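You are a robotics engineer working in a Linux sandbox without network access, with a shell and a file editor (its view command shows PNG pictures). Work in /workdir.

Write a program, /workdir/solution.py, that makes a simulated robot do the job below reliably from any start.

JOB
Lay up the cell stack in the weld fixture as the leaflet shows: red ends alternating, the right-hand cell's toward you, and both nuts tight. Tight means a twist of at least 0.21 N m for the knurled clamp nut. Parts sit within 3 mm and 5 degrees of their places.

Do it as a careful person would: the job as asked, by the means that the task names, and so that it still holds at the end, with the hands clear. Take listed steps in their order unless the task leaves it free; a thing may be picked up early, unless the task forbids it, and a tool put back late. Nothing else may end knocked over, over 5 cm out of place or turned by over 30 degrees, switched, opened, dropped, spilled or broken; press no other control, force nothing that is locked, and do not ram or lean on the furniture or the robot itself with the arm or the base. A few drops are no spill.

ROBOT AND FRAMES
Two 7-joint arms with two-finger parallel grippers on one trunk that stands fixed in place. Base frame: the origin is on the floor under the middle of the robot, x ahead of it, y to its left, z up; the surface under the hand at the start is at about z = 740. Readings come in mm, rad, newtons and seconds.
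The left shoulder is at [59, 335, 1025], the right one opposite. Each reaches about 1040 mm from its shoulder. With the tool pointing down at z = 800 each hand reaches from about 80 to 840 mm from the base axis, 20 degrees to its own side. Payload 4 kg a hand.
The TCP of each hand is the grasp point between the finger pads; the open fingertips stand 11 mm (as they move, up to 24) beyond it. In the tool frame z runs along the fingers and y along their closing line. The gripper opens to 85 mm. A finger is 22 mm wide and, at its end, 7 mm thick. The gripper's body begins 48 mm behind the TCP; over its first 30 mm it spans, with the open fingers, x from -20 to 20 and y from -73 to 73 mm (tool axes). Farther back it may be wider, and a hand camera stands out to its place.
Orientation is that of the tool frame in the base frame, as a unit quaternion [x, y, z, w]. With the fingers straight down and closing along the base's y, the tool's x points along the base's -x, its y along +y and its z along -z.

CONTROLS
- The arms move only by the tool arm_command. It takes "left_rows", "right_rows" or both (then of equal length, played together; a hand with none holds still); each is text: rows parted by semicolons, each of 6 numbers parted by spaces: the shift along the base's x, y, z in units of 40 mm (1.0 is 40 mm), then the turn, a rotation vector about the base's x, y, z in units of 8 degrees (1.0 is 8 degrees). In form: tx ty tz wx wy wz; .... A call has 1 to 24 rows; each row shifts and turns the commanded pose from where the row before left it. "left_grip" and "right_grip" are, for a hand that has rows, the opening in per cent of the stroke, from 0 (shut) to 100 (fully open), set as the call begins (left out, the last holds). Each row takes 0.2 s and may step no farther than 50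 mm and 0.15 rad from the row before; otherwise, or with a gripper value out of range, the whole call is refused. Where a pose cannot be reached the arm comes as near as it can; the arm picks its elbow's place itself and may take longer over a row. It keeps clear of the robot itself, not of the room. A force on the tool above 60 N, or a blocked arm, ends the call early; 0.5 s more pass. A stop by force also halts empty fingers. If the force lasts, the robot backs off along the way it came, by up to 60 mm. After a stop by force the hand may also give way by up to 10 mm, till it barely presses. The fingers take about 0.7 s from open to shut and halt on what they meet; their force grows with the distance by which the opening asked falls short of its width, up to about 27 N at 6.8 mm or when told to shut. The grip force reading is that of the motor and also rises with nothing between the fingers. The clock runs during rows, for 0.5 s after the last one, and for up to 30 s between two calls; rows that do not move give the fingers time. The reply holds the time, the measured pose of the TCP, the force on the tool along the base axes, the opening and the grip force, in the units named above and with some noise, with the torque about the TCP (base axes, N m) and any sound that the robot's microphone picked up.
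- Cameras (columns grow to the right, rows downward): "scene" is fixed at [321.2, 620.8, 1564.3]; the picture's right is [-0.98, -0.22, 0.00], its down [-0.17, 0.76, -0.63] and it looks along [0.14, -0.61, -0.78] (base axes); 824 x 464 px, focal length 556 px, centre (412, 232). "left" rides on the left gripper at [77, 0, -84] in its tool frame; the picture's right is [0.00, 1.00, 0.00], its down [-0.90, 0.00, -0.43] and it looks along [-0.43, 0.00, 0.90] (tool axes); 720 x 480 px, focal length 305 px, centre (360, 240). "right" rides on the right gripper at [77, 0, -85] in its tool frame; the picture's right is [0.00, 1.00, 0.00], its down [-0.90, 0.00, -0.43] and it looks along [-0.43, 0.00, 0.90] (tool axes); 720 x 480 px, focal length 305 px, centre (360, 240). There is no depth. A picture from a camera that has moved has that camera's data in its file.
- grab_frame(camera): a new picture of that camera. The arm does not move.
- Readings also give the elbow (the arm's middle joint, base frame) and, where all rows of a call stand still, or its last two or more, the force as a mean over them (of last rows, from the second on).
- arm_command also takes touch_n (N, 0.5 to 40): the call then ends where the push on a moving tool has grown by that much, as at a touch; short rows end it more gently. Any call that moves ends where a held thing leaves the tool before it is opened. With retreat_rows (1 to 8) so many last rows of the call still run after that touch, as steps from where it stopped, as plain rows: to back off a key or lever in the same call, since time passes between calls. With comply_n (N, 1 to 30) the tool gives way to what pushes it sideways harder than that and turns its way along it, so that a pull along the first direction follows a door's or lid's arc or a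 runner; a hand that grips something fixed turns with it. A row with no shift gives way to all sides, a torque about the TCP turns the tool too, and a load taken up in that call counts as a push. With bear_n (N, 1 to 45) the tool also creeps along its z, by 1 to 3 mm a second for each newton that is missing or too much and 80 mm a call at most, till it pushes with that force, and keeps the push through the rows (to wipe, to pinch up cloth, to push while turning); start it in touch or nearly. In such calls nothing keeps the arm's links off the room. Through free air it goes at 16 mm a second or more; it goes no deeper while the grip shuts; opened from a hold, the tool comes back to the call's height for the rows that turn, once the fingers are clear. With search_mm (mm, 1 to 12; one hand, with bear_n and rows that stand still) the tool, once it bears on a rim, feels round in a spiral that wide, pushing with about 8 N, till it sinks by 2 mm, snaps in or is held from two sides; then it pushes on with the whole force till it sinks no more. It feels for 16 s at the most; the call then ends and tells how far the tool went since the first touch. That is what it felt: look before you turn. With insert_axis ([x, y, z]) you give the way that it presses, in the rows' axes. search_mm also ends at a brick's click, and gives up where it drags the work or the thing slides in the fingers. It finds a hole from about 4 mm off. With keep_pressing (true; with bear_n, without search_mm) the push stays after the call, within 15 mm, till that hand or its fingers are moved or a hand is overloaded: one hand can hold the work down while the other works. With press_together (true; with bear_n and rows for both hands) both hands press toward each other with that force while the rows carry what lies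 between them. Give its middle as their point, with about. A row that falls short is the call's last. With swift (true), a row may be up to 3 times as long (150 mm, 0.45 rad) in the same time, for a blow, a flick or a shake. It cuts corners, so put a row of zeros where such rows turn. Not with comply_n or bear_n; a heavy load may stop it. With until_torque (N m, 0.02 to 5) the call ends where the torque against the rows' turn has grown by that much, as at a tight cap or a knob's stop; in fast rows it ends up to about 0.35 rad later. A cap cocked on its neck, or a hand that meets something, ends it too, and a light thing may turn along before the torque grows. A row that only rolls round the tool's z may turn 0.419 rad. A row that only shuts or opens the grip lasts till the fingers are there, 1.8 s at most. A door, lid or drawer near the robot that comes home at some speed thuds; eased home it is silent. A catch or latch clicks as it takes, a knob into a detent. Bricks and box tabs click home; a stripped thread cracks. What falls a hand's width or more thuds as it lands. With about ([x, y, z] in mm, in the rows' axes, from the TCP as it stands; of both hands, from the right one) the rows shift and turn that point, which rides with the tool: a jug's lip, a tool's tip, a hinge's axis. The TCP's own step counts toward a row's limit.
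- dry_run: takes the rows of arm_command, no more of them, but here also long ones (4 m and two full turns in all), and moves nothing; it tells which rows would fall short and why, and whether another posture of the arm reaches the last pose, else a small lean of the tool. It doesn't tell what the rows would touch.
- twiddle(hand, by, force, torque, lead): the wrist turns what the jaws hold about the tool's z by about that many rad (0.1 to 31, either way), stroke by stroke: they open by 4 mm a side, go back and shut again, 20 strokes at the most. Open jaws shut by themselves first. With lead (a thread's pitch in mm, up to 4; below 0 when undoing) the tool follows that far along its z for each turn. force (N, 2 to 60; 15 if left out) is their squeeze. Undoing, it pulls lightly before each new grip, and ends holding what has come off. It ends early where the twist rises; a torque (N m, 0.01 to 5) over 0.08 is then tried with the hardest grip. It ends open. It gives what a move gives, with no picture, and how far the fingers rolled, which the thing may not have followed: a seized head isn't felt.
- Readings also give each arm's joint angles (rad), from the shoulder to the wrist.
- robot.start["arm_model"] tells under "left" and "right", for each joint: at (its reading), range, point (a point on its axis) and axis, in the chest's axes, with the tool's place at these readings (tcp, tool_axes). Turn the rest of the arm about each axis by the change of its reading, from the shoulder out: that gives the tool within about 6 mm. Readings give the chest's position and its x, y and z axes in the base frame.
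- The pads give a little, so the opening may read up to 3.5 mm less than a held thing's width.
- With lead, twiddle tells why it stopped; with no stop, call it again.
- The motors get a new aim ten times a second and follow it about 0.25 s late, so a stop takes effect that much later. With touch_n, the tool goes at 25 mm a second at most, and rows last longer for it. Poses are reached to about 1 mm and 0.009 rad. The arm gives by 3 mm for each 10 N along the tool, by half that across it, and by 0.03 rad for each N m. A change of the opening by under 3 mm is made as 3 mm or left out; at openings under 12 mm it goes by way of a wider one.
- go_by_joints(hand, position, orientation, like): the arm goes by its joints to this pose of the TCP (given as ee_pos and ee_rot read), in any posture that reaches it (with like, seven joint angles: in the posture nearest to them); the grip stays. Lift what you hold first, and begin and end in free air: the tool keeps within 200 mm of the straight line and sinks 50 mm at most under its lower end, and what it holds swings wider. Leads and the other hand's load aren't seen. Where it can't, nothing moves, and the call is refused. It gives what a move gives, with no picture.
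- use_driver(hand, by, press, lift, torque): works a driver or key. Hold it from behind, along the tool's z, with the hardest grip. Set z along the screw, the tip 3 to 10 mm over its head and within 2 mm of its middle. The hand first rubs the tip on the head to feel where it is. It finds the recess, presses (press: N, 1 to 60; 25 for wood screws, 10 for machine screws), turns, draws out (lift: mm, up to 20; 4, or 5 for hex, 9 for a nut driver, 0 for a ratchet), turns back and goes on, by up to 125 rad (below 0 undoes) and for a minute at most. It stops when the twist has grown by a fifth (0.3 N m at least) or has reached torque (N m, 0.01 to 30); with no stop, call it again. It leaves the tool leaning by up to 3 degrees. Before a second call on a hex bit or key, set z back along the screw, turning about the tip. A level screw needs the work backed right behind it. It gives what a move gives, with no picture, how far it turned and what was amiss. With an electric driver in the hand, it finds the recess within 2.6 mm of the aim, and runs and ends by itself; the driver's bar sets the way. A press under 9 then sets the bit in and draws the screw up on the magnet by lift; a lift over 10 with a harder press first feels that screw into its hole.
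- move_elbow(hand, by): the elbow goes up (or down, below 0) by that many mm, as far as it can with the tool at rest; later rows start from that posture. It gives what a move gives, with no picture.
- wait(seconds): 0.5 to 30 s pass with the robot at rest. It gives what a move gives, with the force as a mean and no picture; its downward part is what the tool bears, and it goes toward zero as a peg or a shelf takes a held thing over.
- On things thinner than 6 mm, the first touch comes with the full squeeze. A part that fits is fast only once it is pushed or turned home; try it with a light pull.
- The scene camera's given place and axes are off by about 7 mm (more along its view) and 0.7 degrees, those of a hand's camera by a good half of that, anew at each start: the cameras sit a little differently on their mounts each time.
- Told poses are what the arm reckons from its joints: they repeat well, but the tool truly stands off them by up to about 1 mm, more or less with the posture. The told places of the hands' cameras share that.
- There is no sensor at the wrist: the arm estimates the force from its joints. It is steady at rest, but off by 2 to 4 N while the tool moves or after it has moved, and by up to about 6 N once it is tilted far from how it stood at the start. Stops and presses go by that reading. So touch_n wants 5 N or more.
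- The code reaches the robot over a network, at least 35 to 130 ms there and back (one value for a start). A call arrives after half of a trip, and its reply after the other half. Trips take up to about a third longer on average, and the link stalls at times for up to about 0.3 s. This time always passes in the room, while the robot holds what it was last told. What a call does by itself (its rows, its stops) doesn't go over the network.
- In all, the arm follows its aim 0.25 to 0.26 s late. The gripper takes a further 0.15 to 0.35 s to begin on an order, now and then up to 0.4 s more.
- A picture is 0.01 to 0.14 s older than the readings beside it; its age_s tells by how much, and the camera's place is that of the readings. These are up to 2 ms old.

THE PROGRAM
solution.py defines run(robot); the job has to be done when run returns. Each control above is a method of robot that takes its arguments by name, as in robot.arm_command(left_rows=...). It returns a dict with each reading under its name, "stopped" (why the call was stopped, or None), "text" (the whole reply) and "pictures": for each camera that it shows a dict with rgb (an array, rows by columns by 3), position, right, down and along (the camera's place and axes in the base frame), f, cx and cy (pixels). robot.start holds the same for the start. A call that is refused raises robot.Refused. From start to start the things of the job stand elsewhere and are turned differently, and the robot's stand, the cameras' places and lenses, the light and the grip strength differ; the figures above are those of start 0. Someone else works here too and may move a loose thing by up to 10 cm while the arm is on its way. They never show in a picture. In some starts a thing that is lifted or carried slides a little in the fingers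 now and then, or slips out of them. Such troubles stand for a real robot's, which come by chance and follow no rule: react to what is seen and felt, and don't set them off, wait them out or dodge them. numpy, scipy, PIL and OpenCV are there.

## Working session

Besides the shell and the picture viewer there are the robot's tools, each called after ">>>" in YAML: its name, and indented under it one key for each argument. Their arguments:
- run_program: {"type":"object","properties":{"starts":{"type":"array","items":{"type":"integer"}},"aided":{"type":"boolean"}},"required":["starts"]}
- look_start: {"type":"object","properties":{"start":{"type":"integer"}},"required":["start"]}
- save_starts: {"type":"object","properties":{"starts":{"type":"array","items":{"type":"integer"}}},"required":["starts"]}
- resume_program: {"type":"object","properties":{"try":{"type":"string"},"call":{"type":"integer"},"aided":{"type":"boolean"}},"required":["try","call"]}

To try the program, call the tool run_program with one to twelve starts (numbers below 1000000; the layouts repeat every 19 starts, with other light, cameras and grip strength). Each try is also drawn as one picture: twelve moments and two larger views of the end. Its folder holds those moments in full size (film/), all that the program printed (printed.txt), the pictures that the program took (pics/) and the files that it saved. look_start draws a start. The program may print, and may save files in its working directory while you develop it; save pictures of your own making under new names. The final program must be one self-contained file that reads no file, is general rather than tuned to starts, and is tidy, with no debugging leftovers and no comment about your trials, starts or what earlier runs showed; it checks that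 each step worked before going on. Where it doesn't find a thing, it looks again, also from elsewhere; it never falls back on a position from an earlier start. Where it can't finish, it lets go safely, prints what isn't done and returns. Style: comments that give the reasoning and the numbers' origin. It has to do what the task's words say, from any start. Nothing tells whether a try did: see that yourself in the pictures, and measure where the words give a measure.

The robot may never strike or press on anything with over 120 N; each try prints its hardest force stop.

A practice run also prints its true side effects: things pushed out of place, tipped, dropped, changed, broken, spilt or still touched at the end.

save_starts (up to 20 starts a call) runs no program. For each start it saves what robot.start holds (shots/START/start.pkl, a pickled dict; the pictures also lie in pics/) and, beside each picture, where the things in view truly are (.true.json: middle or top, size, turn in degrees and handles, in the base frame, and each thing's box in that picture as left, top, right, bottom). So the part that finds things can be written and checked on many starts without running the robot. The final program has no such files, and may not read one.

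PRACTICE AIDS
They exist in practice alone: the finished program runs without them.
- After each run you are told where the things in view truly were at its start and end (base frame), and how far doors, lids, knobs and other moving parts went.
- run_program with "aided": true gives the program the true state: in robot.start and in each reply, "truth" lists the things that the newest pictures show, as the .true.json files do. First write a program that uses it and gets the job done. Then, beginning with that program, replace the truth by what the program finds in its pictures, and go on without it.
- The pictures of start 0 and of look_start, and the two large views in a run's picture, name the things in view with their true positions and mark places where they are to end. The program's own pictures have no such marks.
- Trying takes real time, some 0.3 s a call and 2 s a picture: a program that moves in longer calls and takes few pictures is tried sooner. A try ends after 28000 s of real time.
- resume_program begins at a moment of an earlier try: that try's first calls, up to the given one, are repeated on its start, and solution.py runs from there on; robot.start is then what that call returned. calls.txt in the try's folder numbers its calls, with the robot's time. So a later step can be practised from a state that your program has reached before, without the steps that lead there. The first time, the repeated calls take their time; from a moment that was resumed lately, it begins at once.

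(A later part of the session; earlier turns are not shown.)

```bash
sed -n 331,716p /tmp/final.py
```

```text
TERMINAL_X = 55.0
FLOOR, COMB_TOP, STUD_TOP = 14.0, 62.0, 128.0


def make_fixture():
    kind = Kind('weld fixture', 1, STUD_TOP, 180, 3.0, ('slate', 'beige', 'pale'))
    kind.zones = dict.fromkeys(('beige', 'pale'), ((-100, -120, FLOOR + 1), (100, 120, 135)))
    kind.frame(0, 0, 12.2, 96.9, 116.9)
    kind.solid((-96.9, -116.9, 0), (96.9, 116.9, 12.2))
    for a in (-1, 1):
        # The combs' walls are upright to 58.3; above that their teeth are chamfered.
        kind.solid((a * 74.8, -80, 0), (a * 92, 80, 58.3))
        kind.solid((a * 77.3, -78, 58.3), (a * 89.5, 78, COMB_TOP))
        kind.edge((a * 92, -80, 58.3), (a * 92, 80, 58.3), a * X, a * X)
        kind.edge((a * 92, -80, FLOOR), (a * 92, 80, FLOOR), a * X, a * X)
        for b in (-1, 1):
            kind.ring(a * 86, b * 106, 14.35, 3.7)
            kind.edge((a * 74.8, b * 80, 58.3), (a * 92, b * 80, 58.3), Z, b * Y)
            kind.edge((a * 92, b * 80, FLOOR), (a * 92, b * 80, 58.3), a * X, b * Y)
            for tooth in ((2, PITCH - 2), (PITCH + 2, 59), (68, 80)):
                for z in (FLOOR, 58.3):
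                    kind.edge(*[(a * 74.8, b * y, z) for y in tooth], -a * X, -a * X)
                for y in tooth:
                    kind.edge((a * 74.8, b * y, FLOOR), (a * 74.8, b * y, 58.3), -a * X, -a * X)
        kind.rod(0, a * STUD_Y, 7, FLOOR, 104)
        kind.rod(0, a * STUD_Y, 4, 104, STUD_TOP)
        kind.ring(0, a * STUD_Y, 104, 7)
        kind.ring(0, a * STUD_Y, STUD_TOP, 3.3)
    for a in (-1, 1):
        kind.paint('cream', (a * 84,), (15, -15, 45, -45, 74, -74), COMB_TOP)
        kind.paint('slate', (-75, -55, -35, 35, 55, 75), (a * 109,), FLOOR)
        kind.paint('no slate', (-70, -45, 45, 70), (a * 124,), FLOOR)
    kind.paint('slate', (-30, 0, 30), (-50, 0, 50), FLOOR)
    return kind


def make_leaflet():
    """An A3 tent card, 424 wide, that leans back by 30 degrees from its foot line."""
    kind = Kind('leaflet', 1, 260, 360, 6.0, ('grey',))
    for z in range(0, 260, 20):
        kind.solid((0.577 * z, -215, z), (200, 215, z + 20))
    return kind


RACK_FLOOR = 5.0


def make_rack(name, half_x, half_y, height, slots):
    """Two rows of teeth on a base. slots: for each its y, its half width and the kind it takes."""
    kind = Kind(name, 1, height, 180, 3.0, ('dark',))
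    kind.slots = slots
    kind.frame(0, 0, RACK_FLOOR, half_x, half_y)
    kind.solid((-half_x, -half_y, 0), (half_x, half_y, RACK_FLOOR))
    walls = [-half_y] + [y + a * half for y, half, _ in slots for a in (-1, 1)] + [half_y]
    for a, y0, y1 in ((a, *tooth) for a in (-1, 1) for tooth in zip(walls[::2], walls[1::2])):
        kind.block((a * 37.3, y0, RACK_FLOOR), (a * 52.8, y1, height))
        kind.solid((a * 39, y0 + 1.5, height), (a * 51, y1 - 1.5, height + 2.7))        # the chamfered top
    return kind


def make_sheet(name, count, thickness, height, colour, face_colour):
    kind = Kind(name, count, height, 180, 2.0, (face_colour,))
    kind.bevel, kind.rests = 0.5, [(0, 90)]
    kind.block((-80, -thickness / 2, 0), (80, thickness / 2, height))
    kind.coat(face_colour, *kind.boxes[0], (Y, -Y) if thickness < 5 else (X, -X, Y, -Y, Z, -Z))
    # Only the top edge spans the whole length when it is seen from above.
    for a in (-1, 1):
        kind.paint(colour, (a * 73, a * 77), (0,), height)
        kind.paint('no ' + colour, (a * 85, a * 90), (0,), height)
    kind.paint(colour, np.arange(-60, 61, 20), (0,), height)
    return kind


def make_cell():
    """Its x points to the red end."""
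    kind = Kind('cell', 4, 91, 360, 2.0, ('blue', 'pale', 'red', 'dark'))
    kind.mass, kind.rests = 0.72, [(0, 0), (0, 90)]
    kind.zones = {'blue': ((-80, -20, -5), (80, 20, 92)), 'red': ((20, -20, 85), (80, 20, 100))}
    kind.block((-73.8, -13, 0), (73.8, 13, 91))
    kind.coat('blue', *kind.boxes[0], (X, -X, Y, -Y, -Z))
    kind.frame(0, 0, 91.6, 10.2, 5.1)                   # the vent
    for a, colour in ((1, 'red'), (-1, 'dark')):
        kind.frame(a * TERMINAL_X, 0, 94.2, 10, 8.6)
        kind.solid((a * 45, -8.6, 91), (a * 65, 8.6, 94.2))
        kind.edge((a * 24.15, -12, 91), (a * 24.15, 12, 91), Z, Z)
        kind.paint(colour, (a * 28, a * 40.5, a * 69.5), (-8, 8), 91)
        kind.paint('pale', (a * 51, a * 59), (-4, 4), 94.2)
    kind.paint('pale', (-19, -8, 8, 19), (-8, 0, 8), 91)
    kind.skin = [point for point in kind.skin if point[0] != 'pale']        # on its side, the lid mirrors the mat
    return kind


def make_carrier():
    kind = Kind('busbar carrier', 1, 25, 360, 2.5, ('dark', 'red'))
    kind.zones = {'red': ((-43, -62, 0), (-18, -30, 30))}
    kind.coat('dark', (-74, -66, 0), (74, 66, 8), (Z, -Z))
    kind.coat('dark', (-14.7, -110, 0), (14.7, 110, 8), (Z, -Z))
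    kind.solid((-41.85, -66, 0), (41.85, 66, 8))
    for a, windows in ((-1, ((-1.5 * PITCH, 11.7), (0, 27.15), (1.5 * PITCH, 11.7))), (1, ((-PITCH, 27.15), (PITCH, 27.15)))):
        kind.solid((a * 68.15, -66, 0), (a * 74, 66, 8))
        walls = [-66] + [y + b * half for y, half in windows for b in (-1, 1)] + [66]
        for y0, y1 in zip(walls[::2], walls[1::2]):
            kind.solid((a * 41.85, y0, 0), (a * 68.15, y1, 8))
        for y, half in windows:
            kind.frame(a * TERMINAL_X, y, 8, 13.15, half)
    kind.solid((-14.7, -110, 0), (14.7, 110, 8))
    kind.solid((-11, -50, 8), (11, 50, 22.7))
    kind.solid((-9.1, -50, 22.7), (9.1, 50, 24.6))
    kind.frame(0, 0, 24.6, 9.1, 50)
    kind.frame(-30.5, -46.2, 8, 8.7, 12.15)             # the red label
    kind.paint('red', (-36, -25), (-54.5, -38), 8)
    kind.paint('dark', (-4, 4), (-40, -15, 15, 40), 25)
    kind.paint('dark', (-28, 32), (-25, 0, 25), 8)
    for a in (-1, 1):
        kind.edge((a * 74, -66, 8), (a * 74, 66, 8), Z, Z)
        kind.edge((-14.7, a * 110, 8), (14.7, a * 110, 8), Z, Z)
        kind.ring(0, a * STUD_Y, 8, 4.55)
        for b in (-1, 1):
            kind.edge((b * 14.7, a * 66, 8), (b * 74, a * 66, 8), Z, Z)
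            kind.edge((b * 14.7, a * 66, 8), (b * 14.7, a * 110, 8), Z, Z)
        kind.paint('dark', (-10, 10), (a * 78, a * 104), 8)
        kind.paint('bench', (a * TERMINAL_X,), (-45, -15, 15, 45), 4)
    return kind


def make_nut():
    """A knurled disc on a hub."""
    kind = Kind('clamp nut', 2, 15.5, 0, 1.5, ('yellow', 'brass'))
    kind.rests += [(0, 180), (0, 90)]
    for z, radius, face in ((15, 14.65, Z), (15, 4.4, Z), (6, 14.65, -Z), (0, 7.5, -Z), (0, 4.4, -Z)):
        kind.ring(0, 0, z, radius, face)
    kind.rod(0, 0, 14.5, 6, 15)
    kind.rod(0, 0, 7.5, 0, 6, False)
    kind.coat_rod('yellow', 14, 6, 15)
    kind.coat_disc('yellow', 12, 6, -Z)
    kind.coat_disc('yellow', 12, 15, Z)
    kind.paint_ring('brass', 10, 10, 15)
    kind.paint_ring('no brass', 25, 25, 10)
    kind.paint_ring('bench', 27, 27, 8)
    return kind


def make_lug(name, colour, side_colour):
    """The sleeve's side mirrors the copper foot."""
    kind = Kind(name, 1, 22.2, 180, 1.2, (side_colour, 'metal'))
    kind.rests += [(0, 98), (102, 0), (0, 180)]
    kind.frame(0, 0, 2, 12, 10.5)
    kind.frame(0, 0, 0, 12, 10.5, -Z)
    kind.solid((-12, -10.5, 0), (12, 10.5, 2))
    kind.coat('metal', *kind.boxes[0], (-Z,))
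    kind.coat_disc('metal', 7, 0, -Z)
    kind.rod(0, 0, 7.75, 2, 20.3)
    kind.coat_rod(side_colour, 7.2, 6, 20.3)
    kind.coat_rod(side_colour, 7.2, 9, 17.3)
    kind.coat_disc(side_colour, 6.2, 20.3, Z)
    kind.ring(0, 0, 20.3, 7.75)
    kind.ring(0, 0, 22.2, 4)
    kind.paint_ring(colour, 6.2, 6.2, 19)
    kind.paint('metal', (0,), (0,), 22.2)
    kind.paint('metal', (-9.5, 9.5), (-8, 8), 2)
    kind.paint_ring('bench', 24, 24, 6)
    return kind


def make_bridge():
    kind = Kind('bridge busbar', 3, 20, 180, 1.5, ('orange', 'metal'))
    kind.rests += [(90, 0), (0, 180), (0, 140)]
    kind.frame(0, 0, 2.5, 12, 26)
    kind.frame(0, 0, 0, 12, 26, -Z)
    kind.solid((-12, -26, 0), (12, 26, 2.4))
    kind.coat('metal', *kind.boxes[0], (-Z,))
    kind.block((-12, -7.9, 2.5), (12, 7.9, 17.8))
    kind.coat('orange', *kind.boxes[1], (X, -X, Y, -Y))
    kind.paint('orange', (0, -8, 8), (0, -4, 4), 19)
    for a in (-1, 1):
        kind.paint('metal', (-8, 0, 8), (a * 17, a * 23), 2.5)
    kind.paint_ring('bench', 24, 38, 5)
    return kind


FIXTURE, LEAFLET = make_fixture(), make_leaflet()
SEPARATOR = make_sheet('separator', 3, 3, 80, 'yellow', 'yellow')
PLATE = make_sheet('pressure plate', 2, 7.6, 83.5, 'pale', 'grey')
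CELL, CARRIER, NUT, BRIDGE = make_cell(), make_carrier(), make_nut(), make_bridge()
RED_LUG, BLACK_LUG = make_lug('red pole lug', 'red', 'red'), make_lug('black pole lug', 'dark', 'black')
SHEETS, LUGS, BUSBARS = (SEPARATOR, PLATE), (RED_LUG, BLACK_LUG), (BRIDGE, RED_LUG, BLACK_LUG)
SMALL = (NUT, *BUSBARS)
PARTS = (CELL, CARRIER, SEPARATOR, PLATE, BRIDGE, NUT, RED_LUG, BLACK_LUG)      # large ones first
RACKS = (make_rack('sheet rack', 75, 100, 30, [(y, 5, PLATE) if abs(y) == 80 else (y, 2.3, SEPARATOR) for y in range(-80, 81, 40)]),
         make_rack('cell rack', 80, 116, 21, [(y, 14.25, CELL) for y in range(-87, 88, 58)]))


def fingertip(width):
    """How far the fingertips stand beyond the TCP: the fingers swing on links 57 mm long."""
    return math.sqrt(57.15 ** 2 - (36.6 - (85 - width) / 2) ** 2) - 32.9


def make_fingers(width):
    """The fingers and their links at an opening, in the tool frame."""
    shape, tip, half = Shape(2.0), fingertip(width), width / 2
    shape.solid((-20, -40, -90), (20, 40, -52))
    for a in (-1, 1):
        for half_x, y0, y1, z0, z1 in ((11, half, half + 7.5, tip - 7, tip),
                                       (11, half, half + 12, tip - 41, tip - 7),
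                                       (13.5, half, half + 21, tip - 46, tip - 41),
                                       (13.5, half, half + 31, tip - 62, tip - 46),
                                       (18, half / 2, 62 + width / 7, -100, tip - 58)):
            shape.solid((-half_x, a * y0, z0), (half_x, a * y1, z1))
    return shape


@functools.lru_cache(64)
def make_gripper(width):
    """The fingers with the gripper's body, the camera and the wrist."""
    shape = make_fingers(width)
    shape.solid((-55, -45, -130), (45, 45, -80))
    shape.solid((60, -25, -125), (102, 25, -80))
    shape.solid((-55, -55, -310), (88, 55, -125))
    return shape


def make_open_pads():
    """The edges of the open fingers that show their place to the hand's own camera."""
    shape = Shape(1.0)
    for a in (-1, 1):
        shape.edge((-11, a * 42.55, -24), (-11, a * 42.55, 8), -a * Y, -a * Y)
        shape.edge((-8, a * 42.55, 11), (8, a * 42.55, 11), -a * Y, -a * Y)
        shape.edge((11, a * 43.9, -26.5), (11, a * 48.8, -26.5), X, X)
        for y in (43.9, 48.8):
            shape.edge((11, a * y, -26.5), (11, a * y, 7), X, X)
    return shape


# ---------------------------------------------------------------- pictures

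BENCH_Z = 740.0

# The hand camera in the tool frame, as the task gives it.
MOUNT = pose((76.85, 0, -84.55), pitch=-25.48) @ pose(yaw=90)

# Ranges of log(red / green), log(blue / green) and log(brightest / 128), taken from samples
# of each material in pictures whose light is evened out on the green bench mat.
COLOURS = {'bench': ((-0.45, -0.12), (-0.33, -0.04), (-0.8, 0.5)),
           'slate': ((-0.55, -0.05), (0.0, 0.45), (-0.8, 0.8)),
           'cream': ((-0.06, 0.2), (-0.3, 0.08), (0.05, 9)),
           'beige': ((-0.1, 0.2), (-0.36, 0.08), (-9, 9)),
           'pale': ((-0.12, 0.18), (-0.2, 0.18), (-0.2, 9)),
           'grey': ((-0.19, 0.18), (-0.18, 0.22), (-0.6, 9)),
           'blue': ((-9, -0.08), (0.1, 9), (-9, 9)),
           'dark': ((-0.15, 0.25), (-0.2, 0.28), (-9, 0.0)),
           'black': ((-0.15, 0.9), (-0.7, 0.28), (-9, -0.25)),
           'red': ((0.35, 9), (-0.2, 9), (-9, 9)),
           'orange': ((0.28, 9), (-9, -0.3), (-9, 9)),
           'yellow': ((-0.1, 0.32), (-9, -0.25), (-9, 9)),
           'brass': ((-0.08, 0.28), (-1.3, 0.0), (-0.4, 9)),
           'metal': ((-0.06, 0.85), (-1.3, 0.0), (-0.4, 9))}


class View:
    """One picture of a hand's camera."""

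    def __init__(self, picture, width, errors):
        self.f = picture['f']
        self.centre = np.array([picture['cx'], picture['cy']]) - 0.5
        self.told = pose(picture['position'])
        axes = np.transpose([picture['right'], picture['down'], picture['along']])
        self.told[:3, :3] = Rotation.from_matrix(axes).as_matrix()
        self.correct(errors)
        self.image = cv2.GaussianBlur(np.asarray(picture['rgb'], np.float32), (0, 0), 0.7)
        self.size = np.array(self.image.shape[1::-1])
        self.maps, self.burnt = {}, self.image > 248
        # The mat is the only green thing; scaling it to one value takes out exposure and cast. A cast
        # trades red for blue, and leaves log(green / red) + log(green / blue) at about 0.41.
        some = self.image[::4, ::4].reshape(-1, 3)
        red, green, blue = np.log(some.T + 1)
        mat = some[(np.abs(2 * green - red - blue - 0.41) < 0.17) & (np.abs(green - blue - 0.11) < 0.22) & (some[:, 1] > 40)]
        if len(mat) > 200:
            self.image *= np.float32((100, 128, 108) / np.median(mat, 0))
        self.open = np.ones(self.image.shape[:2], np.uint8)
        for low, high in make_fingers(width).boxes:
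            corners = self.project(carry(self.tool, list(itertools.product(*zip(low - 1, high + 1)))))
            cv2.fillConvexPoly(self.open, cv2.convexHull(np.round(corners).astype(np.int32)), 0)

    def correct(self, errors):
        """Takes in what the told figures are off by: the camera on its mount (6 numbers), the
        fingers (3) and the whole arm (3)."""
        told = shifted(self.told, errors[9:12])
        self.camera, self.tool = told @ nudge(errors[:6]), told @ inv(MOUNT) @ pose(errors[6:9])
        self.back = inv(self.camera)

    def project(self, points):
        seen = carry(self.back, points)
        return self.centre + self.f * seen[..., :2] / np.maximum(seen[..., 2:], 1)

    def rays(self, pixels):
        """For each pixel, the step along its line of sight that goes 1 mm deeper into the picture."""
        return np.c_[(pixels - self.centre) / self.f, np.ones(len(pixels))] @ self.camera[:3, :3].T

    def on_plane(self, pixels, z):
        """Where the rays through these pixels meet a level plane."""
        rays = self.rays(pixels)
        return self.camera[:3, 3] + rays * (z - self.camera[2, 3]) / np.minimum(rays[:, 2:], -1e-3)

    def read(self, image, pixels, margin=0):
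        """An image's values at these pixels, 0 outside of it."""
        inside = ((pixels >= margin) & (pixels <= self.size - 1 - margin)).all(-1)
        index = (np.where(inside[..., None], pixels, 0) + 0.5).astype(np.int32)
        return image[index[..., 1], index[..., 0]] * inside

    def shows(self, points, margin=0):
        """Which points are in the picture and not behind the fingers."""
        return self.read(self.open, self.project(points), margin) > 0

    def looks_down_on(self, points, degrees):
        """Which points are seen at no more than this angle from straight above."""
        ray = self.camera[:3, 3] - points
        return ray[..., 2] > np.linalg.norm(ray, axis=-1) * math.cos(math.radians(degrees))

    def sample(self, pixels):
        pixels = pixels.astype(np.float32)
        return cv2.remap(self.image, pixels[..., 0], pixels[..., 1], cv2.INTER_CUBIC,
                         borderMode=cv2.BORDER_REPLICATE)

    def colour(self, name):
        """How well each pixel beside the fingers fits a colour, from 0 to 255; 'no red' is the
        opposite of 'red'."""
        if not self.maps:
            # Metal in glare burns out; such a channel is at least as strong as the others.
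            red, green, blue = cv2.split(np.log(np.where(self.burnt, self.image.max(2, keepdims=True), self.image) + 4))
            tones = (red - green, blue - green, np.maximum(np.maximum(red, green), blue) - math.log(132))
            for key, ranges in COLOURS.items():
                inside = [np.minimum(tone - low, high - tone) for tone, (low, high) in zip(tones, ranges)]
                self.maps[key] = np.uint8(255 * np.clip(0.5 + np.minimum.reduce(inside) / 0.08, 0, 1)) * self.open
        if name not in self.maps:
            self.maps[name] = (255 - self.maps[name[3:]]) * self.open
        return self.maps[name]


def colour_match(view, patches, places, turn):
    """How well the picture's colours fit a thing, turned by the pose `turn`, at each of these
    places: a product over its patches, in which one wrong patch leaves a quarter."""
    score = np.ones(len(places))
    for colour, points in patches:
        left = np.flatnonzero(score > 0.4)
        pixels = view.project(places[left, None] + points @ turn[:3, :3].T)
        shown = view.read(view.open, pixels)
        fitting = view.read(view.colour(colour), pixels).sum(1) / 255
        # A patch that is out of sight counts as doubtful, not as wrong.
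        score[left] *= (0.004 + (fitting + 0.003) / (shown.sum(1) + 0.01)) ** 0.25
    return score


def colour_at(view, kind, T, alone=False):
    """The same at one pose; alone: whatever lies round the thing."""
    patches = [patch for patch in kind.patches if not (alone and patch[0].startswith(('no ', 'bench')))]
    return colour_match(view, patches, T[None, :3, 3], T)[0]


def guesses(view, kind, z, yaws, most):
    """The likeliest upright poses of a thing with its foot at height z, by colour alone: each
    pixel of its first colour is taken for its first point, at each of the turns."""
    colour, anchor = kind.patches[0][0], kind.patches[0][1][0]
    radius = max(np.abs(points[:, :2]).max() for _, points in kind.patches)
    grain = 4.0 if kind.count == 1 and radius > 115 else 2.0
    rows, columns = np.nonzero(view.colour(colour) > 100)
    spots = view.on_plane(np.c_[columns, rows], z + anchor[2])
    spots = spots[view.looks_down_on(spots, 65 if grain > 2 else 52)]
    spots = spots[np.unique(np.round(spots[:, :2] / grain) @ (1, 1e4), return_index=True)[1]]
    places, scores = [], []
    for yaw in yaws:
        places.append(spots - carry(pose(yaw=yaw), anchor))
        scores.append(colour_match(view, kind.patches, places[-1], pose(yaw=yaw)))
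    places, scores, turns = np.concatenate(places), np.concatenate(scores), np.repeat(yaws, len(spots))
    found = []
    while len(found) < most and scores.max(initial=0) > 0.45:
        best = scores.argmax()
        off, turn = np.linalg.norm(places - places[best], axis=1), wrap(turns - turns[best], kind.period or 360)
        # Colours fit over a range of poses; its middle is the best guess.
        weight = np.exp((scores - scores[best]) / 0.02) * (off < 6 * grain) * (np.abs(turn) < 40)
        weight /= weight.sum()
        found.append((scores[best], pose(weight @ places, turns[best] + weight @ turn)))
        scores[off < 8 * grain] = 0
    return found


# ---------------------------------------------------------------- the arms
```

```bash
sed -n 959,1454p /tmp/final.py
```

```text
# ---------------------------------------------------------------- what is where

def settle(views, kind, T, spread, reach, others=(), about=None):
    """Fits a thing's pose to the edges that lie within so many mm of it in some pictures. spread
    tells how far it may shift and turn in the frame `about` (its top, unless given). Gives the
    pose and, for each picture, the share of its visible edges that are met."""
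    about = T @ pose((0, 0, kind.height)) if about is None else about
    rest = inv(about) @ T
    pixels = max(3.0, reach * views[-1].f / norm(about[:3, 3] - views[-1].camera[:3, 3]))
    reaches = np.geomspace(pixels, 2, 2 + int(math.log2(pixels / 1.5)))
    x, met = fit(lambda x: [(view, kind, about @ nudge(x) @ rest, others) for view in views], spread, reaches)
    return about @ nudge(x) @ rest, np.array([m.sum() / (len(m) + 5) for m in met])


def calibrate(views, T):
    """From pictures of the fixture at about T, taken from three sides with the fingers open:
    the errors of camera and fingers, the fixture's pose, and how well the edges are met."""
    pads, unmasked = make_open_pads(), copy.copy(views[0])
    unmasked.open = np.ones_like(unmasked.open)

    def scene(x, with_pads):
        for view in (*views, unmasked):
            view.correct(np.r_[x[:9], 0, 0, 0])
        return ([(view, FIXTURE, T @ nudge(x[9:]), ()) for view in views]
                + [(unmasked, pads, unmasked.tool, ())] * with_pads)

    # The fingers are so near that they only come within reach of the fit in its second part.
    spread = (4, 4, 6, 0.5, 0.5, 0.5, 0.7, 0.7, 0.7, 6, 6, 1, 0.1, 0.1, 3)
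    x, _ = fit(lambda x: scene(x, False), spread, (14, 8, 4))
    x, met = fit(lambda x: scene(x, True), spread, (6, 3, 2), x)
    return x[:9], T @ nudge(x[9:]), min(m.sum() / (len(m) + 5) for m in met)


def loose_spread(kind):
    """Tall things may lean in or on a rack; low ones lie flat."""
    if kind.height > 50:
        return 5, 5, 4, 2.5, 1.5, 5
    return 4, 4, 1.5, 0.3, 0.3, 15 if kind.period else 1e-3


def known_spread(kind):
    """Once a thing has been measured from several sides, a single picture may move it along the
    bench but hardly up, nor pitch it."""
    return np.array(loose_spread(kind)) * (1, 1, 0.12, 1, 0.2, 1)


def best_fit(views, kind, starts, others, spread=loose_spread):
    """The best of the fits of a loose thing from some starting poses, and its score."""
    fits = [settle(views, kind, T, spread(kind), 6, others) for T in starts]
    return max(((T, met.mean()) for T, met in fits), key=lambda one: one[1])


def turned_over(kind, T, axis):
    """The pose after half a turn about one of the thing's axes, through the middle of its bulk."""
    middle = pose(solids([(kind, np.eye(4))])[0][0])
    return T @ middle @ nudge([0, 0, 0, *180 * axis]) @ inv(middle)


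def edge_match(view, kind, T, others=()):
    """The share of a thing's edges that are met, with a short edge counting like a long one."""
    edges = Edges(view, kind, T, 2, others)
    return edges.met(view, T) @ edges.weights / (edges.weights.sum() + 1)


def edges_met(views, kind, T, others):
    """The share of a thing's edge points that are met, over several pictures."""
    met = np.concatenate([Edges(view, kind, T, 2, others).met(view, T) for view in views])
    return met.sum() / (len(met) + 10)


def held_pose(view, kind, T, frame):
    """The pose of a thing between the fingers, which was at T unless it has slid. The pads leave
    it free to shift and to pitch in the x-z plane of `frame`, and a round thing to turn."""
    turn, about, fits = 3 if kind in LUGS else 0.3, T @ frame, []
    # A lug that is turned by 15 degrees meets about 0.08 more of its edges once the fit is turned too.
    for yaw in (0, -10, 10, -20, 20) if kind in LUGS else (0,):
        start = about @ pose(yaw=yaw)
        kept = settle([view], kind, start @ inv(frame), (0.7, 0.3, 0.7, 0.2, 0.4, turn), 1.2, (), start)[0]
        fits.append((edge_match(view, kind, kept) + (0.045 if yaw else 0.08), kept))

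    def slide(z, pitch, spread, reach, per_mm):
        start = about @ pose((0, 0, z), pitch=pitch)
        slid = settle([view], kind, start @ inv(frame), spread, reach, (), start)[0]
        change = inv(about) @ slid @ frame
        cost = per_mm * (norm(change[:3, 3]) + 2 * norm(turn_of(change)))
        fits.append((edge_match(view, kind, slid) - cost - (change[2, 3] > 0.5), slid))

    for z in (-2, -5, -8):
        slide(z, 0, (0.7, 0.3, 3, 0.2, 1, turn), 3, 0.005)
    # A right fit meets half of the edges or more. If none does, the thing has swung far.
    if max(score for score, _ in fits) < 0.35:
        fits.append((0.28, max(fits, key=lambda one: one[0])[1]))       # what the best of many wrong fits stays under
        for z, pitch in itertools.product((-2, -9, -16), range(-28, 29, 7)):
            slide(z, pitch, (3, 0.3, 4, 0.2, 4, turn), 5, 0.002)
    return max(fits, key=lambda one: one[0])[1]


def side_pose(view, kind, T, frame, fingers):
    """The same from a picture of the thing's side, in which it is found however far it has slid."""
    fits = []
    for x, z, pitch in sorted(itertools.product((0, -12, 12), (0, -10, 10), range(-30, 31, 10)), key=norm):
        start = T @ frame @ pose((x, 0, z), pitch=pitch)
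        slid, (edges,) = settle([view], kind, start @ inv(frame), (6, 1, 6, 0.3, 6, 0.3), 8, fingers, start)
        fits.append((edges, slid))
        if edges > 0.5:
            break
    edges, slid = max(fits, key=lambda one: one[0])
    # From so far off it is only good to 2 mm, so less than that is no news.
    change = inv(T @ frame) @ slid @ frame
    return slid if edges > 0.3 and max(norm(change[:3, 3]), norm(turn_of(change))) > 3 else T


def sightings(view, kind, others):
    """Things of a kind in one picture, as (score, pose). True ones score 0.55 to 0.8 where they
    are seen well, look-alikes up to 0.4."""
    # Between two turns that are tried, the farthest patch moves by about 6 mm.
    radius = max(np.abs(points[:, :2]).max() for _, points in kind.patches)
    yaws = np.linspace(0, kind.period, max(1, math.ceil(kind.period * radius / 340)), endpoint=False)
    foot = BENCH_Z + RACK_FLOOR * {SEPARATOR: 1, PLATE: 1, CELL: 0.6}.get(kind, 0)      # a cell may be out of its rack
    found = []
    for _, T in guesses(view, kind, foot, yaws, kind.count + 2):
        # A lug's foot is nearly square, so colours can't tell its turn.
        turns = (0, 45, 90, 135) if kind in (RED_LUG, BLACK_LUG) else (0,)
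        T, edges = best_fit([view], kind, [T @ pose(yaw=turn) for turn in turns], others)
        found.append((edges * colour_at(view, kind, T), T))
    return found


class Thing:
    def __init__(self, kind, T, loose=True):
        self.kind, self.pose, self.loose = kind, T, loose
        self.views = []         # the pictures in which it was last measured closely

    @property
    def fallen(self):
        """Whether it is loose, and neither stands on the mat nor in or on the edge of a rack."""
        return self.loose and bool(tilt_of(self.pose) > 8 or self.pose[2, 3] > BENCH_Z + RACK_FLOOR + 5)

    @property
    def middle(self):
        return carry(self.pose, (0, 0, self.kind.height / 2))

    @property
    def top(self):
        return carry(self.pose, (0, 0, self.kind.height))

    @property
    def marks(self):
        """The points at which its colours are judged."""
        return carry(self.pose, np.concatenate([points for _, points in self.kind.patches]))


class Bench:
    """All that is known to stand on the bench, and where its mat has been seen bare."""

    GRID = np.stack(np.meshgrid(np.arange(150, 1050, 4.0), np.arange(-700, 700, 4.0), [BENCH_Z], indexing='ij'), -1)

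    def __init__(self):
        self.things = []
        self.lost = collections.defaultdict(list)       # for each kind, where some were missed
        self.snags = []         # tool poses at which moves began that failed
        self.bare = np.zeros(self.GRID.shape[:2], bool)

    def of(self, kind):
        return [thing for thing in self.things if thing.kind is kind]

    def loose(self, kind):
        return [thing for thing in self.of(kind) if thing.loose]

    def forget(self, thing):
        self.things.remove(thing)
        self.lost[thing.kind].append(np.r_[thing.middle[:2], BENCH_Z])

    def stir(self, thing):
        """When a thing is moved, the pictures of it and of what has fallen against it are out of date."""
        for other in self.things:
            if other is thing or other.fallen and gap(solids([(thing.kind, thing.pose)]), solids([(other.kind, other.pose)])) < 4:
                other.views = []

    def others(self, but=None):
        return [(thing.kind, thing.pose) for thing in self.things if thing is not but]

    def firm(self, kind):
        """The things that will not have given way when one of this kind fell on them."""
        return [(thing.kind, thing.pose) for thing in self.things
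                if thing.kind is not LEAFLET and not (thing.loose and thing.kind in SMALL and kind not in SMALL)]

    def snags_at(self, tool):
        """How often the fingers failed there along the same line; with the same turn and lean it counts double."""
        return sum(1 + (norm(turn_of(inv(snag) @ tool)) < 15) for snag in self.snags
                   if norm(snag[:3, 3] - tool[:3, 3]) < 15 and abs(snag[:3, 1] @ tool[:3, 1]) > 0.8)

    def is_ours(self, points):
        """Which points are on this station's part of the bench; the next one's things are left alone."""
        return (np.abs(carry(inv(self.of(FIXTURE)[0].pose), points)[..., :2] - (25, 30)) < (300, 580)).all(-1)

    def is_bare(self, points):
        """Which of these points lie over mat that has been seen."""
        index = np.round((points[..., :2] - self.GRID[0, 0, 0, :2]) / 4).astype(int)
        index = np.clip(index, 0, np.array(self.bare.shape) - 1)
        return self.bare[index[..., 0], index[..., 1]]

    def add_rack(self, rack, views):
        """Tries a rack wherever two or more things would stand in its slots."""
        starts = [pose((*thing.pose[:2, 3], BENCH_Z), yaw_of(thing.pose)) @ pose((0, -y, 0))
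                  for y, _, kind in rack.slots for thing in self.of(kind)]
        fits = []
        for n, T in enumerate(starts):
            if sum(norm(other[:3, 3] - T[:3, 3]) < 8 for other in starts[n:]) == 2:
                fits.append(settle(views, rack, T, (3, 2, 1e-3, 1e-3, 1e-3, 1), 4, self.others()))
        if fits:
            self.things.append(Thing(rack, max(fits, key=lambda one: one[1].sum())[0], loose=False))

    def find_leaflet(self):
        """The leaflet stands where its foot best fills the gap in the mat behind the fixture."""
        def points(xs, ys):
            return np.array(list(itertools.product(xs, ys, [0])), float)

        places = carry(self.of(FIXTURE)[0].pose, points(range(120, 340, 4), range(-150, 150, 8)))
        inside = points((6, 40), range(-205, 206, 10))
        outside = np.r_[points([-4], range(-205, 206, 10)), points(range(5, 60, 5), (-222, 222))]
        fits = []
        for yaw in np.arange(-20, 20.1, 1.5):
            shares = [self.is_bare(places[:, None] + carry(pose(yaw=yaw), some)).mean(1) for some in (outside, inside)]
            score = shares[0] - shares[1]
            fits.append((score.max(), yaw, score.argmax()))
        _, yaw, best = max(fits)
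        self.things = [thing for thing in self.things if thing.kind is not LEAFLET]
        self.things.append(Thing(LEAFLET, pose(places[best], yaw), loose=False))

    def uncovered(self, view, thing):
        """Which of a thing's marks are not behind other things."""
        return ~np.any([shape.hides(carry(inv(T), view.camera[:3, 3]), carry(inv(T), thing.marks), 1.0)
                        for shape, T in self.others(thing)], 0)

    def judges(self, view, thing):
        """Whether a picture would have to show a thing well, if it is still there."""
        return view.looks_down_on(thing.top, 40) and (view.shows(thing.marks, 5) & self.uncovered(view, thing)).mean() > 0.9

    def refit(self, views, thing, spread=loose_spread):
        """A tall thing's foot is easily taken for an edge of its rack, so upright is tried too."""
        upright = pose(thing.top - thing.kind.height * Z, yaw_of(thing.pose))
        starts = [thing.pose, upright] if tilt_of(thing.pose) > 1 else [thing.pose]
        return best_fit(views, thing.kind, starts, self.others(thing), spread)

    def check(self, views, thing, close=False):
        """Measures a thing that is within a few mm of where it was, or else forgets it. Unless the
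        look is a close one, it has to be plainly gone for that: one that a fallen thing half hides
        still meets a third of its edges, an empty spot up to a fifth."""
        gone = bool(views)
        for view in views:
            T, edges = self.refit([view], thing, known_spread)
            score = edges * colour_at(view, thing.kind, T, alone=True)
            if score > 0.3 or edges > 0.6:
                if close or norm(thing.top - carry(T, (0, 0, thing.kind.height))) > 3:
                    thing.pose = T
                return
            gone &= score < 0.12 and edges < 0.3
        if close or gone:
            self.forget(thing)

    def seated(self, thing, seat, proud):
        """Measures a thing that should be at its seat, but may stand up to so many mm proud of it.
        The job allows 3 mm and 5 degrees; a nut has to be down to within its last turn. Only the
        top is in sight, so that is what counts."""
        kind, views = thing.kind, thing.views
        spread = (2, 1.5, 3, 1, 1.5, 3 if kind.period else 1e-3) if kind is not NUT else (0.5, 0.5, 3, 0.3, 0.3, 1e-3)
        fits = [settle(views, kind, shifted(seat, z * Z), spread, 3, self.others(thing))
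                for z in np.arange(0, min(proud, 30) + 1, 4)]
        T, edges = max(fits, key=lambda one: one[1].mean())
        miss = inv(seat) @ T
        score = edges.mean() * max(colour_at(view, kind, T, alone=True) for view in views)
        thing.pose = T
        if score < 0.25:
            self.forget(thing)
            return False
        return norm(carry(miss, kind.height * Z)[:2]) < 2.5 and norm(turn_of(miss)) < 4.5 and miss[2, 3] < (1.5 if kind is NUT else 2.5)

    def missing(self):
        return [kind for kind in PARTS if len(self.of(kind)) < kind.count]

    def take_in(self, views):
        """Brings the record of the standing things up to date from new pictures."""
        for view in views:
            points = self.GRID[:, :, 0]
            self.bare |= ((view.read(view.colour('bench'), view.project(points)) > 127)
                          & view.looks_down_on(points, 55))
        for thing in [thing for thing in self.things if thing.loose and not thing.fallen]:
            self.check([view for view in views if self.judges(view, thing)], thing)
        known = len(self.things)
        for kind in self.missing():
            found = [one for view in views for one in sightings(view, kind, self.others())]
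            for score, T in sorted(found, key=lambda one: -one[0]):
                if score > 0.48 and len(self.of(kind)) < kind.count and self.has_room(kind, T, self.others()):
                    self.things.append(Thing(kind, T))
        # One picture leaves depth and lean rather open; several from different sides don't.
        for thing in self.things[known:]:
            some = [view for view in views if view.shows(thing.top) and view.looks_down_on(thing.top, 55)] or views
            thing.pose = self.refit(some, thing)[0]
            edges = edges_met(some, thing.kind, thing.pose, self.others(thing))
            # A nut on its head passes for an upright one, but one that is upright fits a quarter worse turned over.
            over = best_fit(some, NUT, [turned_over(NUT, thing.pose, X)], self.others(thing))[0] if thing.kind is NUT else None
            if edges < 0.35 or thing.fallen or over is not None and edges_met(some, NUT, over, self.others(thing)) > 0.92 * edges:
                self.forget(thing)

    def has_room(self, kind, T, others):
        """A new thing can't be elsewhere, nor inside a known one, nor a second sighting of one."""
        top = carry(T, (0, 0, kind.height))
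        return (self.is_ours(top) and all(norm(thing.top - top) > 20 for thing in self.of(kind))
                and gap(solids([(kind, T)]), solids(others)) > -5)


# ---------------------------------------------------------------- finding a thing that has fallen

MAT = Shape()
MAT.solid((-2000, -2000, 0), (2000, 2000, BENCH_Z))


class Clues:
    """What one picture says about a missing thing. A pixel of one of its colours counts 1 for
    it, but only 0.2 if what is known to be there has that colour too. Any other counts -1, save
    those of another missing thing. Copper that mirrors the mat is a dark yellow; a steel plate
    mirrors the fixture's floor and the separators. The leaflet shows all the parts, so it counts
    for none."""

    def __init__(self, view, kind, bench):
        grid = np.stack(np.meshgrid(*[np.arange(1, n, 3) for n in view.size]), -1)
        eye, rays = view.camera[:3, 3], view.rays(grid.reshape(-1, 2))
        bare = bench.is_bare(view.on_plane(grid.reshape(-1, 2), BENCH_Z))
        depths = [np.where(bare, 1e4, 2e4), np.where(bare, 2e4, 1e4)]
        depths += [other.meets(carry(inv(T), eye), rays @ T[:3, :3], 1.5) for other, T in bench.others()]
        owner, depth = np.argmin(depths, 0), np.min(depths, 0)
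        # Where the mat has not been seen, there may be any dull thing.
        expected = collections.defaultdict(bool, bench=owner == 0, grey=owner == 1, dark=owner == 1)
        for n, (other, T) in enumerate(bench.others(), 2):
            points = carry(inv(T), eye + rays * depth[:, None])
            for name in other.colours + ('yellow',) * (other is PLATE):
                low, high = other.zones.get(name, (-math.inf, math.inf))
                expected[name] |= (owner == n) & ((points > low) & (points < high)).all(1)

        def pixels(values):
            return values.reshape(grid.shape[:2]).repeat(3, 0).repeat(3, 1)[:view.size[1], :view.size[0]]

        known = np.max([view.colour(name) * pixels(where) for name, where in expected.items()], 0)
        printed = pixels(np.isin(owner, [n for n, thing in enumerate(bench.things, 2) if thing.kind is LEAFLET]))
        self.depth = np.where(printed, np.inf, pixels(np.float32(depth)))
        value = np.where(printed, 1, 2 - 0.8 * known / 255)
        excused = [other.colours[0] for other in bench.missing() if other is not kind] + ['slate'] * (kind is PLATE)
        least = np.max([0 * view.open] + [view.colour(name) for name in excused], 0)
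        own = [np.maximum(view.colour(name), view.colour('yellow') * (name == 'metal' or kind is PLATE and SEPARATOR not in bench.missing()))
               for name in kind.colours]
        self.worth = np.float32([(np.maximum(colour * value, least) / 255 - 1) * view.open for colour in own])
        self.obstacles = solids([(MAT, np.eye(4))] + bench.firm(kind))
        # As a picture, the clues show the thing's outline and little else.
        self.view = copy.copy(view)
        self.view.image = cv2.GaussianBlur(np.maximum(self.worth.max(0), 0.2) * 100, (0, 0), 1)[..., None].repeat(3, 2)

    def at(self, points, colours):
        """The worth of points that have the colours of these numbers; 0 where they are hidden."""
        view = self.view
        seen = points @ np.float32(view.back[:3, :3].T) + np.float32(view.back[:3, 3])
        column, row = ((seen[..., i] / np.maximum(seen[..., 2], 1) * view.f + view.centre[i] + 0.5).astype(np.int32) for i in (0, 1))
        shown = (column > 0) & (column < view.size[0]) & (row > 0) & (row < view.size[1])
        column, row = column * shown, row * shown
        return self.worth[colours, row, column] * (shown & (seen[..., 2] < self.depth[row, column] + 4))


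def cover(clues, kind, places, turns, strict):
    """For each pose (of the thing's middle), the worth of the picture area that its skin covers.
    What speaks against it, and how deep it is in the bench or in other things, counts so many times."""
    colours, points, normals = (np.array(part) for part in zip(*kind.skin))
    colours = np.array([kind.colours.index(name) for name in colours])
    skin = np.float32(points - kind.height / 2 * Z) @ np.float32(turns.inv().as_matrix()) + np.float32(places[:, None])
    middle, _, half = (part[0] for part in solids([(kind, pose(-kind.height / 2 * Z))]))
    bulk = places + turns.apply(middle), turns.inv().as_matrix(), np.tile(half, (len(places), 1))
    total = strict * np.minimum(gaps(bulk, clues[0].obstacles, -2) + 2, 0) / 400
    for one in clues:
        sight, worth = one.view.camera[:3, 3] - places, one.at(skin, colours)
        area = np.maximum(turns.inv().apply(sight) @ normals.T, 0) / np.linalg.norm(sight, axis=1, keepdims=True)
        total = total + (np.where(worth < 0, strict * worth, worth) * area).mean(1) / len(clues)
    return total


def leaders(places, scores, count):
    """The numbers of the best few, of which no more than about a third are from one spot."""
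    order = np.argsort(-scores)[:6 * count]
    near = np.linalg.norm(places[order, None] - places[order], axis=2) < 40
    return order[np.argsort(np.tril(near, -1).sum(1) > count / 3, kind='stable')[:count]]


def fallen_guesses(clues, kind, near, radius, chance):
    """Poses of any tilt at which a thing covers the most clues, best first. They are climbed
    toward from many random ones, set where the pictures agree on one of its colours, and where
    there is something for it to lie on."""
    size = max(np.abs(point).max() for _, point, _ in kind.skin)
    places = near + chance.uniform((-radius, -radius, 2), (radius, radius, 145), (int(4.5 * radius ** 2), 3))
    votes = np.max([sum(one.at(np.float32(places), n) for one in clues) for n in range(len(kind.colours))], 0)
    places = places[np.argsort(-votes)[:3000]]
    afloat = gaps((places, np.tile(np.eye(3), (len(places), 1, 1)), 0 * places), clues[0].obstacles, size) >= size
    places = np.tile(places[np.argsort(afloat, kind='stable')[:300]], (20, 1))
    # Half of them lie level, as most things come to.
    rests = np.array(kind.rests)[chance.integers(len(kind.rests), size=3000)] * chance.choice((-1, 1), (3000, 1))
    turns = Rotation.concatenate([Rotation.from_euler('ZYX', np.c_[chance.uniform(0, 360, 3000), rests], degrees=True),
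                                  Rotation.random(3000, chance)])
    scores = cover(clues, kind, places, turns, 0.5)
    for count, strict in zip(np.geomspace(400, 20, 30).astype(int), np.geomspace(0.5, 3, 30)):
        # Each pose is replaced by the best of a family of its own, which lie at all sorts of distances.
        family = leaders(places, scores, count)[:, None].repeat(2400 // count, 1)
        steps = np.geomspace(0.25, 0.005, family.size)[chance.permutation(family.size), None]
        steps[::family.shape[1]] = 0
        places = places[family.ravel()] + chance.normal(0, 0.7 * size, (family.size, 3)) * steps
        turns = Rotation.from_rotvec(chance.normal(0, 1, (family.size, 3)) * steps) * turns[family.ravel()]
        scores = cover(clues, kind, places, turns, strict)
        best = scores.reshape(family.shape).argmax(1) + np.arange(count) * family.shape[1]
        places, turns, scores = places[best], turns[best], scores[best]
    return [nudge([*places[n], *turns[n].as_rotvec(degrees=True)]) @ pose(-kind.height / 2 * Z) for n in leaders(places, scores, 10)]


def tumbled_fit(views, kind, T, reach, others):
    """Fits a thing that may lie any way. Gives its pose and the share of its edges that are met."""
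    middle = T @ pose((0, 0, kind.height / 2))
    turn = reach * (1 if kind.height > 24 else 4)
    T, _ = settle(views, kind, T, (reach, reach, reach, turn, turn, turn if kind.period else 1e-3), reach, others, middle)
    return T, edges_met(views, kind, T, others)


def on_mat(kind, T):
    return shifted(T, (BENCH_Z - bounds(solids([(kind, T)]))[0][:, 2].min()) * Z)


def laid_flat(kind, T):
    """The nearest pose in which a thing lies still on the mat."""
    ups = [T[:3, :3] @ pose(pitch=a * pitch, roll=a * roll)[2, :3] for pitch, roll in kind.rests for a in (1, -1)]
    middle, up = carry(T, kind.height / 2 * Z), max(ups, key=lambda up: up[2])
    return on_mat(kind, nudge([*middle, *Rotation.align_vectors([Z], [up])[0].as_rotvec(degrees=True)]) @ shifted(T, -middle))


def fallen_sighting(views, kind, bench, near, radius):
    """The likeliest sighting of a missing thing that may lie any way: its score, and the thing."""
    clues, fits = [Clues(view, kind, bench) for view in views], []
    middle, chance = pose(kind.height / 2 * Z), np.random.default_rng(0)

    def rate(start, reach):
        T, edges = tumbled_fit(views, kind, start, reach, bench.firm(kind))
        worth = cover(clues, kind, (T @ middle)[None, :3, 3], Rotation.from_matrix(T[None, :3, :3]), 1)[0]
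        lies = bench.has_room(kind, T, bench.firm(kind)) and gap(solids([(kind, T)]), clues[0].obstacles) < 10
        fits.append((edges * max(worth, 0) ** 0.25 * (1 if lies else 0.4), T))
        fits.sort(key=lambda one: -one[0])

    # The guesses go by chance, so they are made anew while they lead to little.
    for enough in (0.25, 0.15, 0):
        for start in fallen_guesses(clues, kind, near, radius, chance):
            rate(start, 3)
            rate(tumbled_fit([one.view for one in clues], kind, start, kind.height / 7, bench.firm(kind))[0], 3)
        if not 0.01 < fits[0][0] < enough:
            break
    # Colours leave the pose rather open where they are those of the background, so edges have to tell.
    spot = carry(fits[0][1], middle[:3, 3])
    for (pitch, roll), yaw in itertools.product(kind.rests if kind in SMALL and fits[0][0] > 0.05 else (), range(0, 360, 24)):
        rate(on_mat(kind, pose(spot, yaw, pitch, roll) @ inv(middle)), 4)
    for _ in range(3):
        best = fits[0][1]
        for start in [best] + [turned_over(kind, best, axis) for axis in (X, Y, Z) if kind not in SHEETS]:
            rate(start, 3)
            rate(laid_flat(kind, start), 3 + kind.height / 20)
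        if not 0.05 < fits[0][0] < 0.45:
            break
        for n in range(20):
            step = chance.normal(0, (*kind.height / np.array([5, 16, 12]), 8, 3, 3))
            rate(fits[n % 4][1] @ middle @ nudge(step) @ inv(middle), 3 + kind.height / 20)
    score, T = fits[0]
    # A lug's few edges leave its tilt open by some degrees; the mat doesn't.
    change = inv(T @ middle) @ laid_flat(kind, T) @ middle
    if kind in LUGS and norm(change[:3, 3]) < 3 and norm(turn_of(change)) < 12:
        T = laid_flat(kind, T)
    # Sheets are the same either way up.
    thing = Thing(kind, turned_over(kind, T, X) if kind in SHEETS and T[2, 2] < 0 else T)
    thing.views = views
    return score, thing


def hunches(views, kind, bench):
    """The three spots on the bench over which the pictures agree best on a missing thing's colour."""
    votes = np.zeros((3, *bench.bare.shape), np.float32)
    for view in views:
        clues = Clues(view, kind, bench)
        votes += [clues.at(np.float32(bench.GRID[:, :, 0] + z * Z), 0) for z in (10, 30, 60)]
    votes = cv2.GaussianBlur(np.maximum(votes.max(0), 0) * bench.is_ours(bench.GRID[:, :, 0]), (0, 0), kind.height / 25)
    for _ in range(3):
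        if not votes.any():
            break
        spot = bench.GRID[np.unravel_index(votes.argmax(), votes.shape)][0]
        votes[np.linalg.norm(bench.GRID[:, :, 0] - spot, axis=2) < 120] = 0
        yield spot
```

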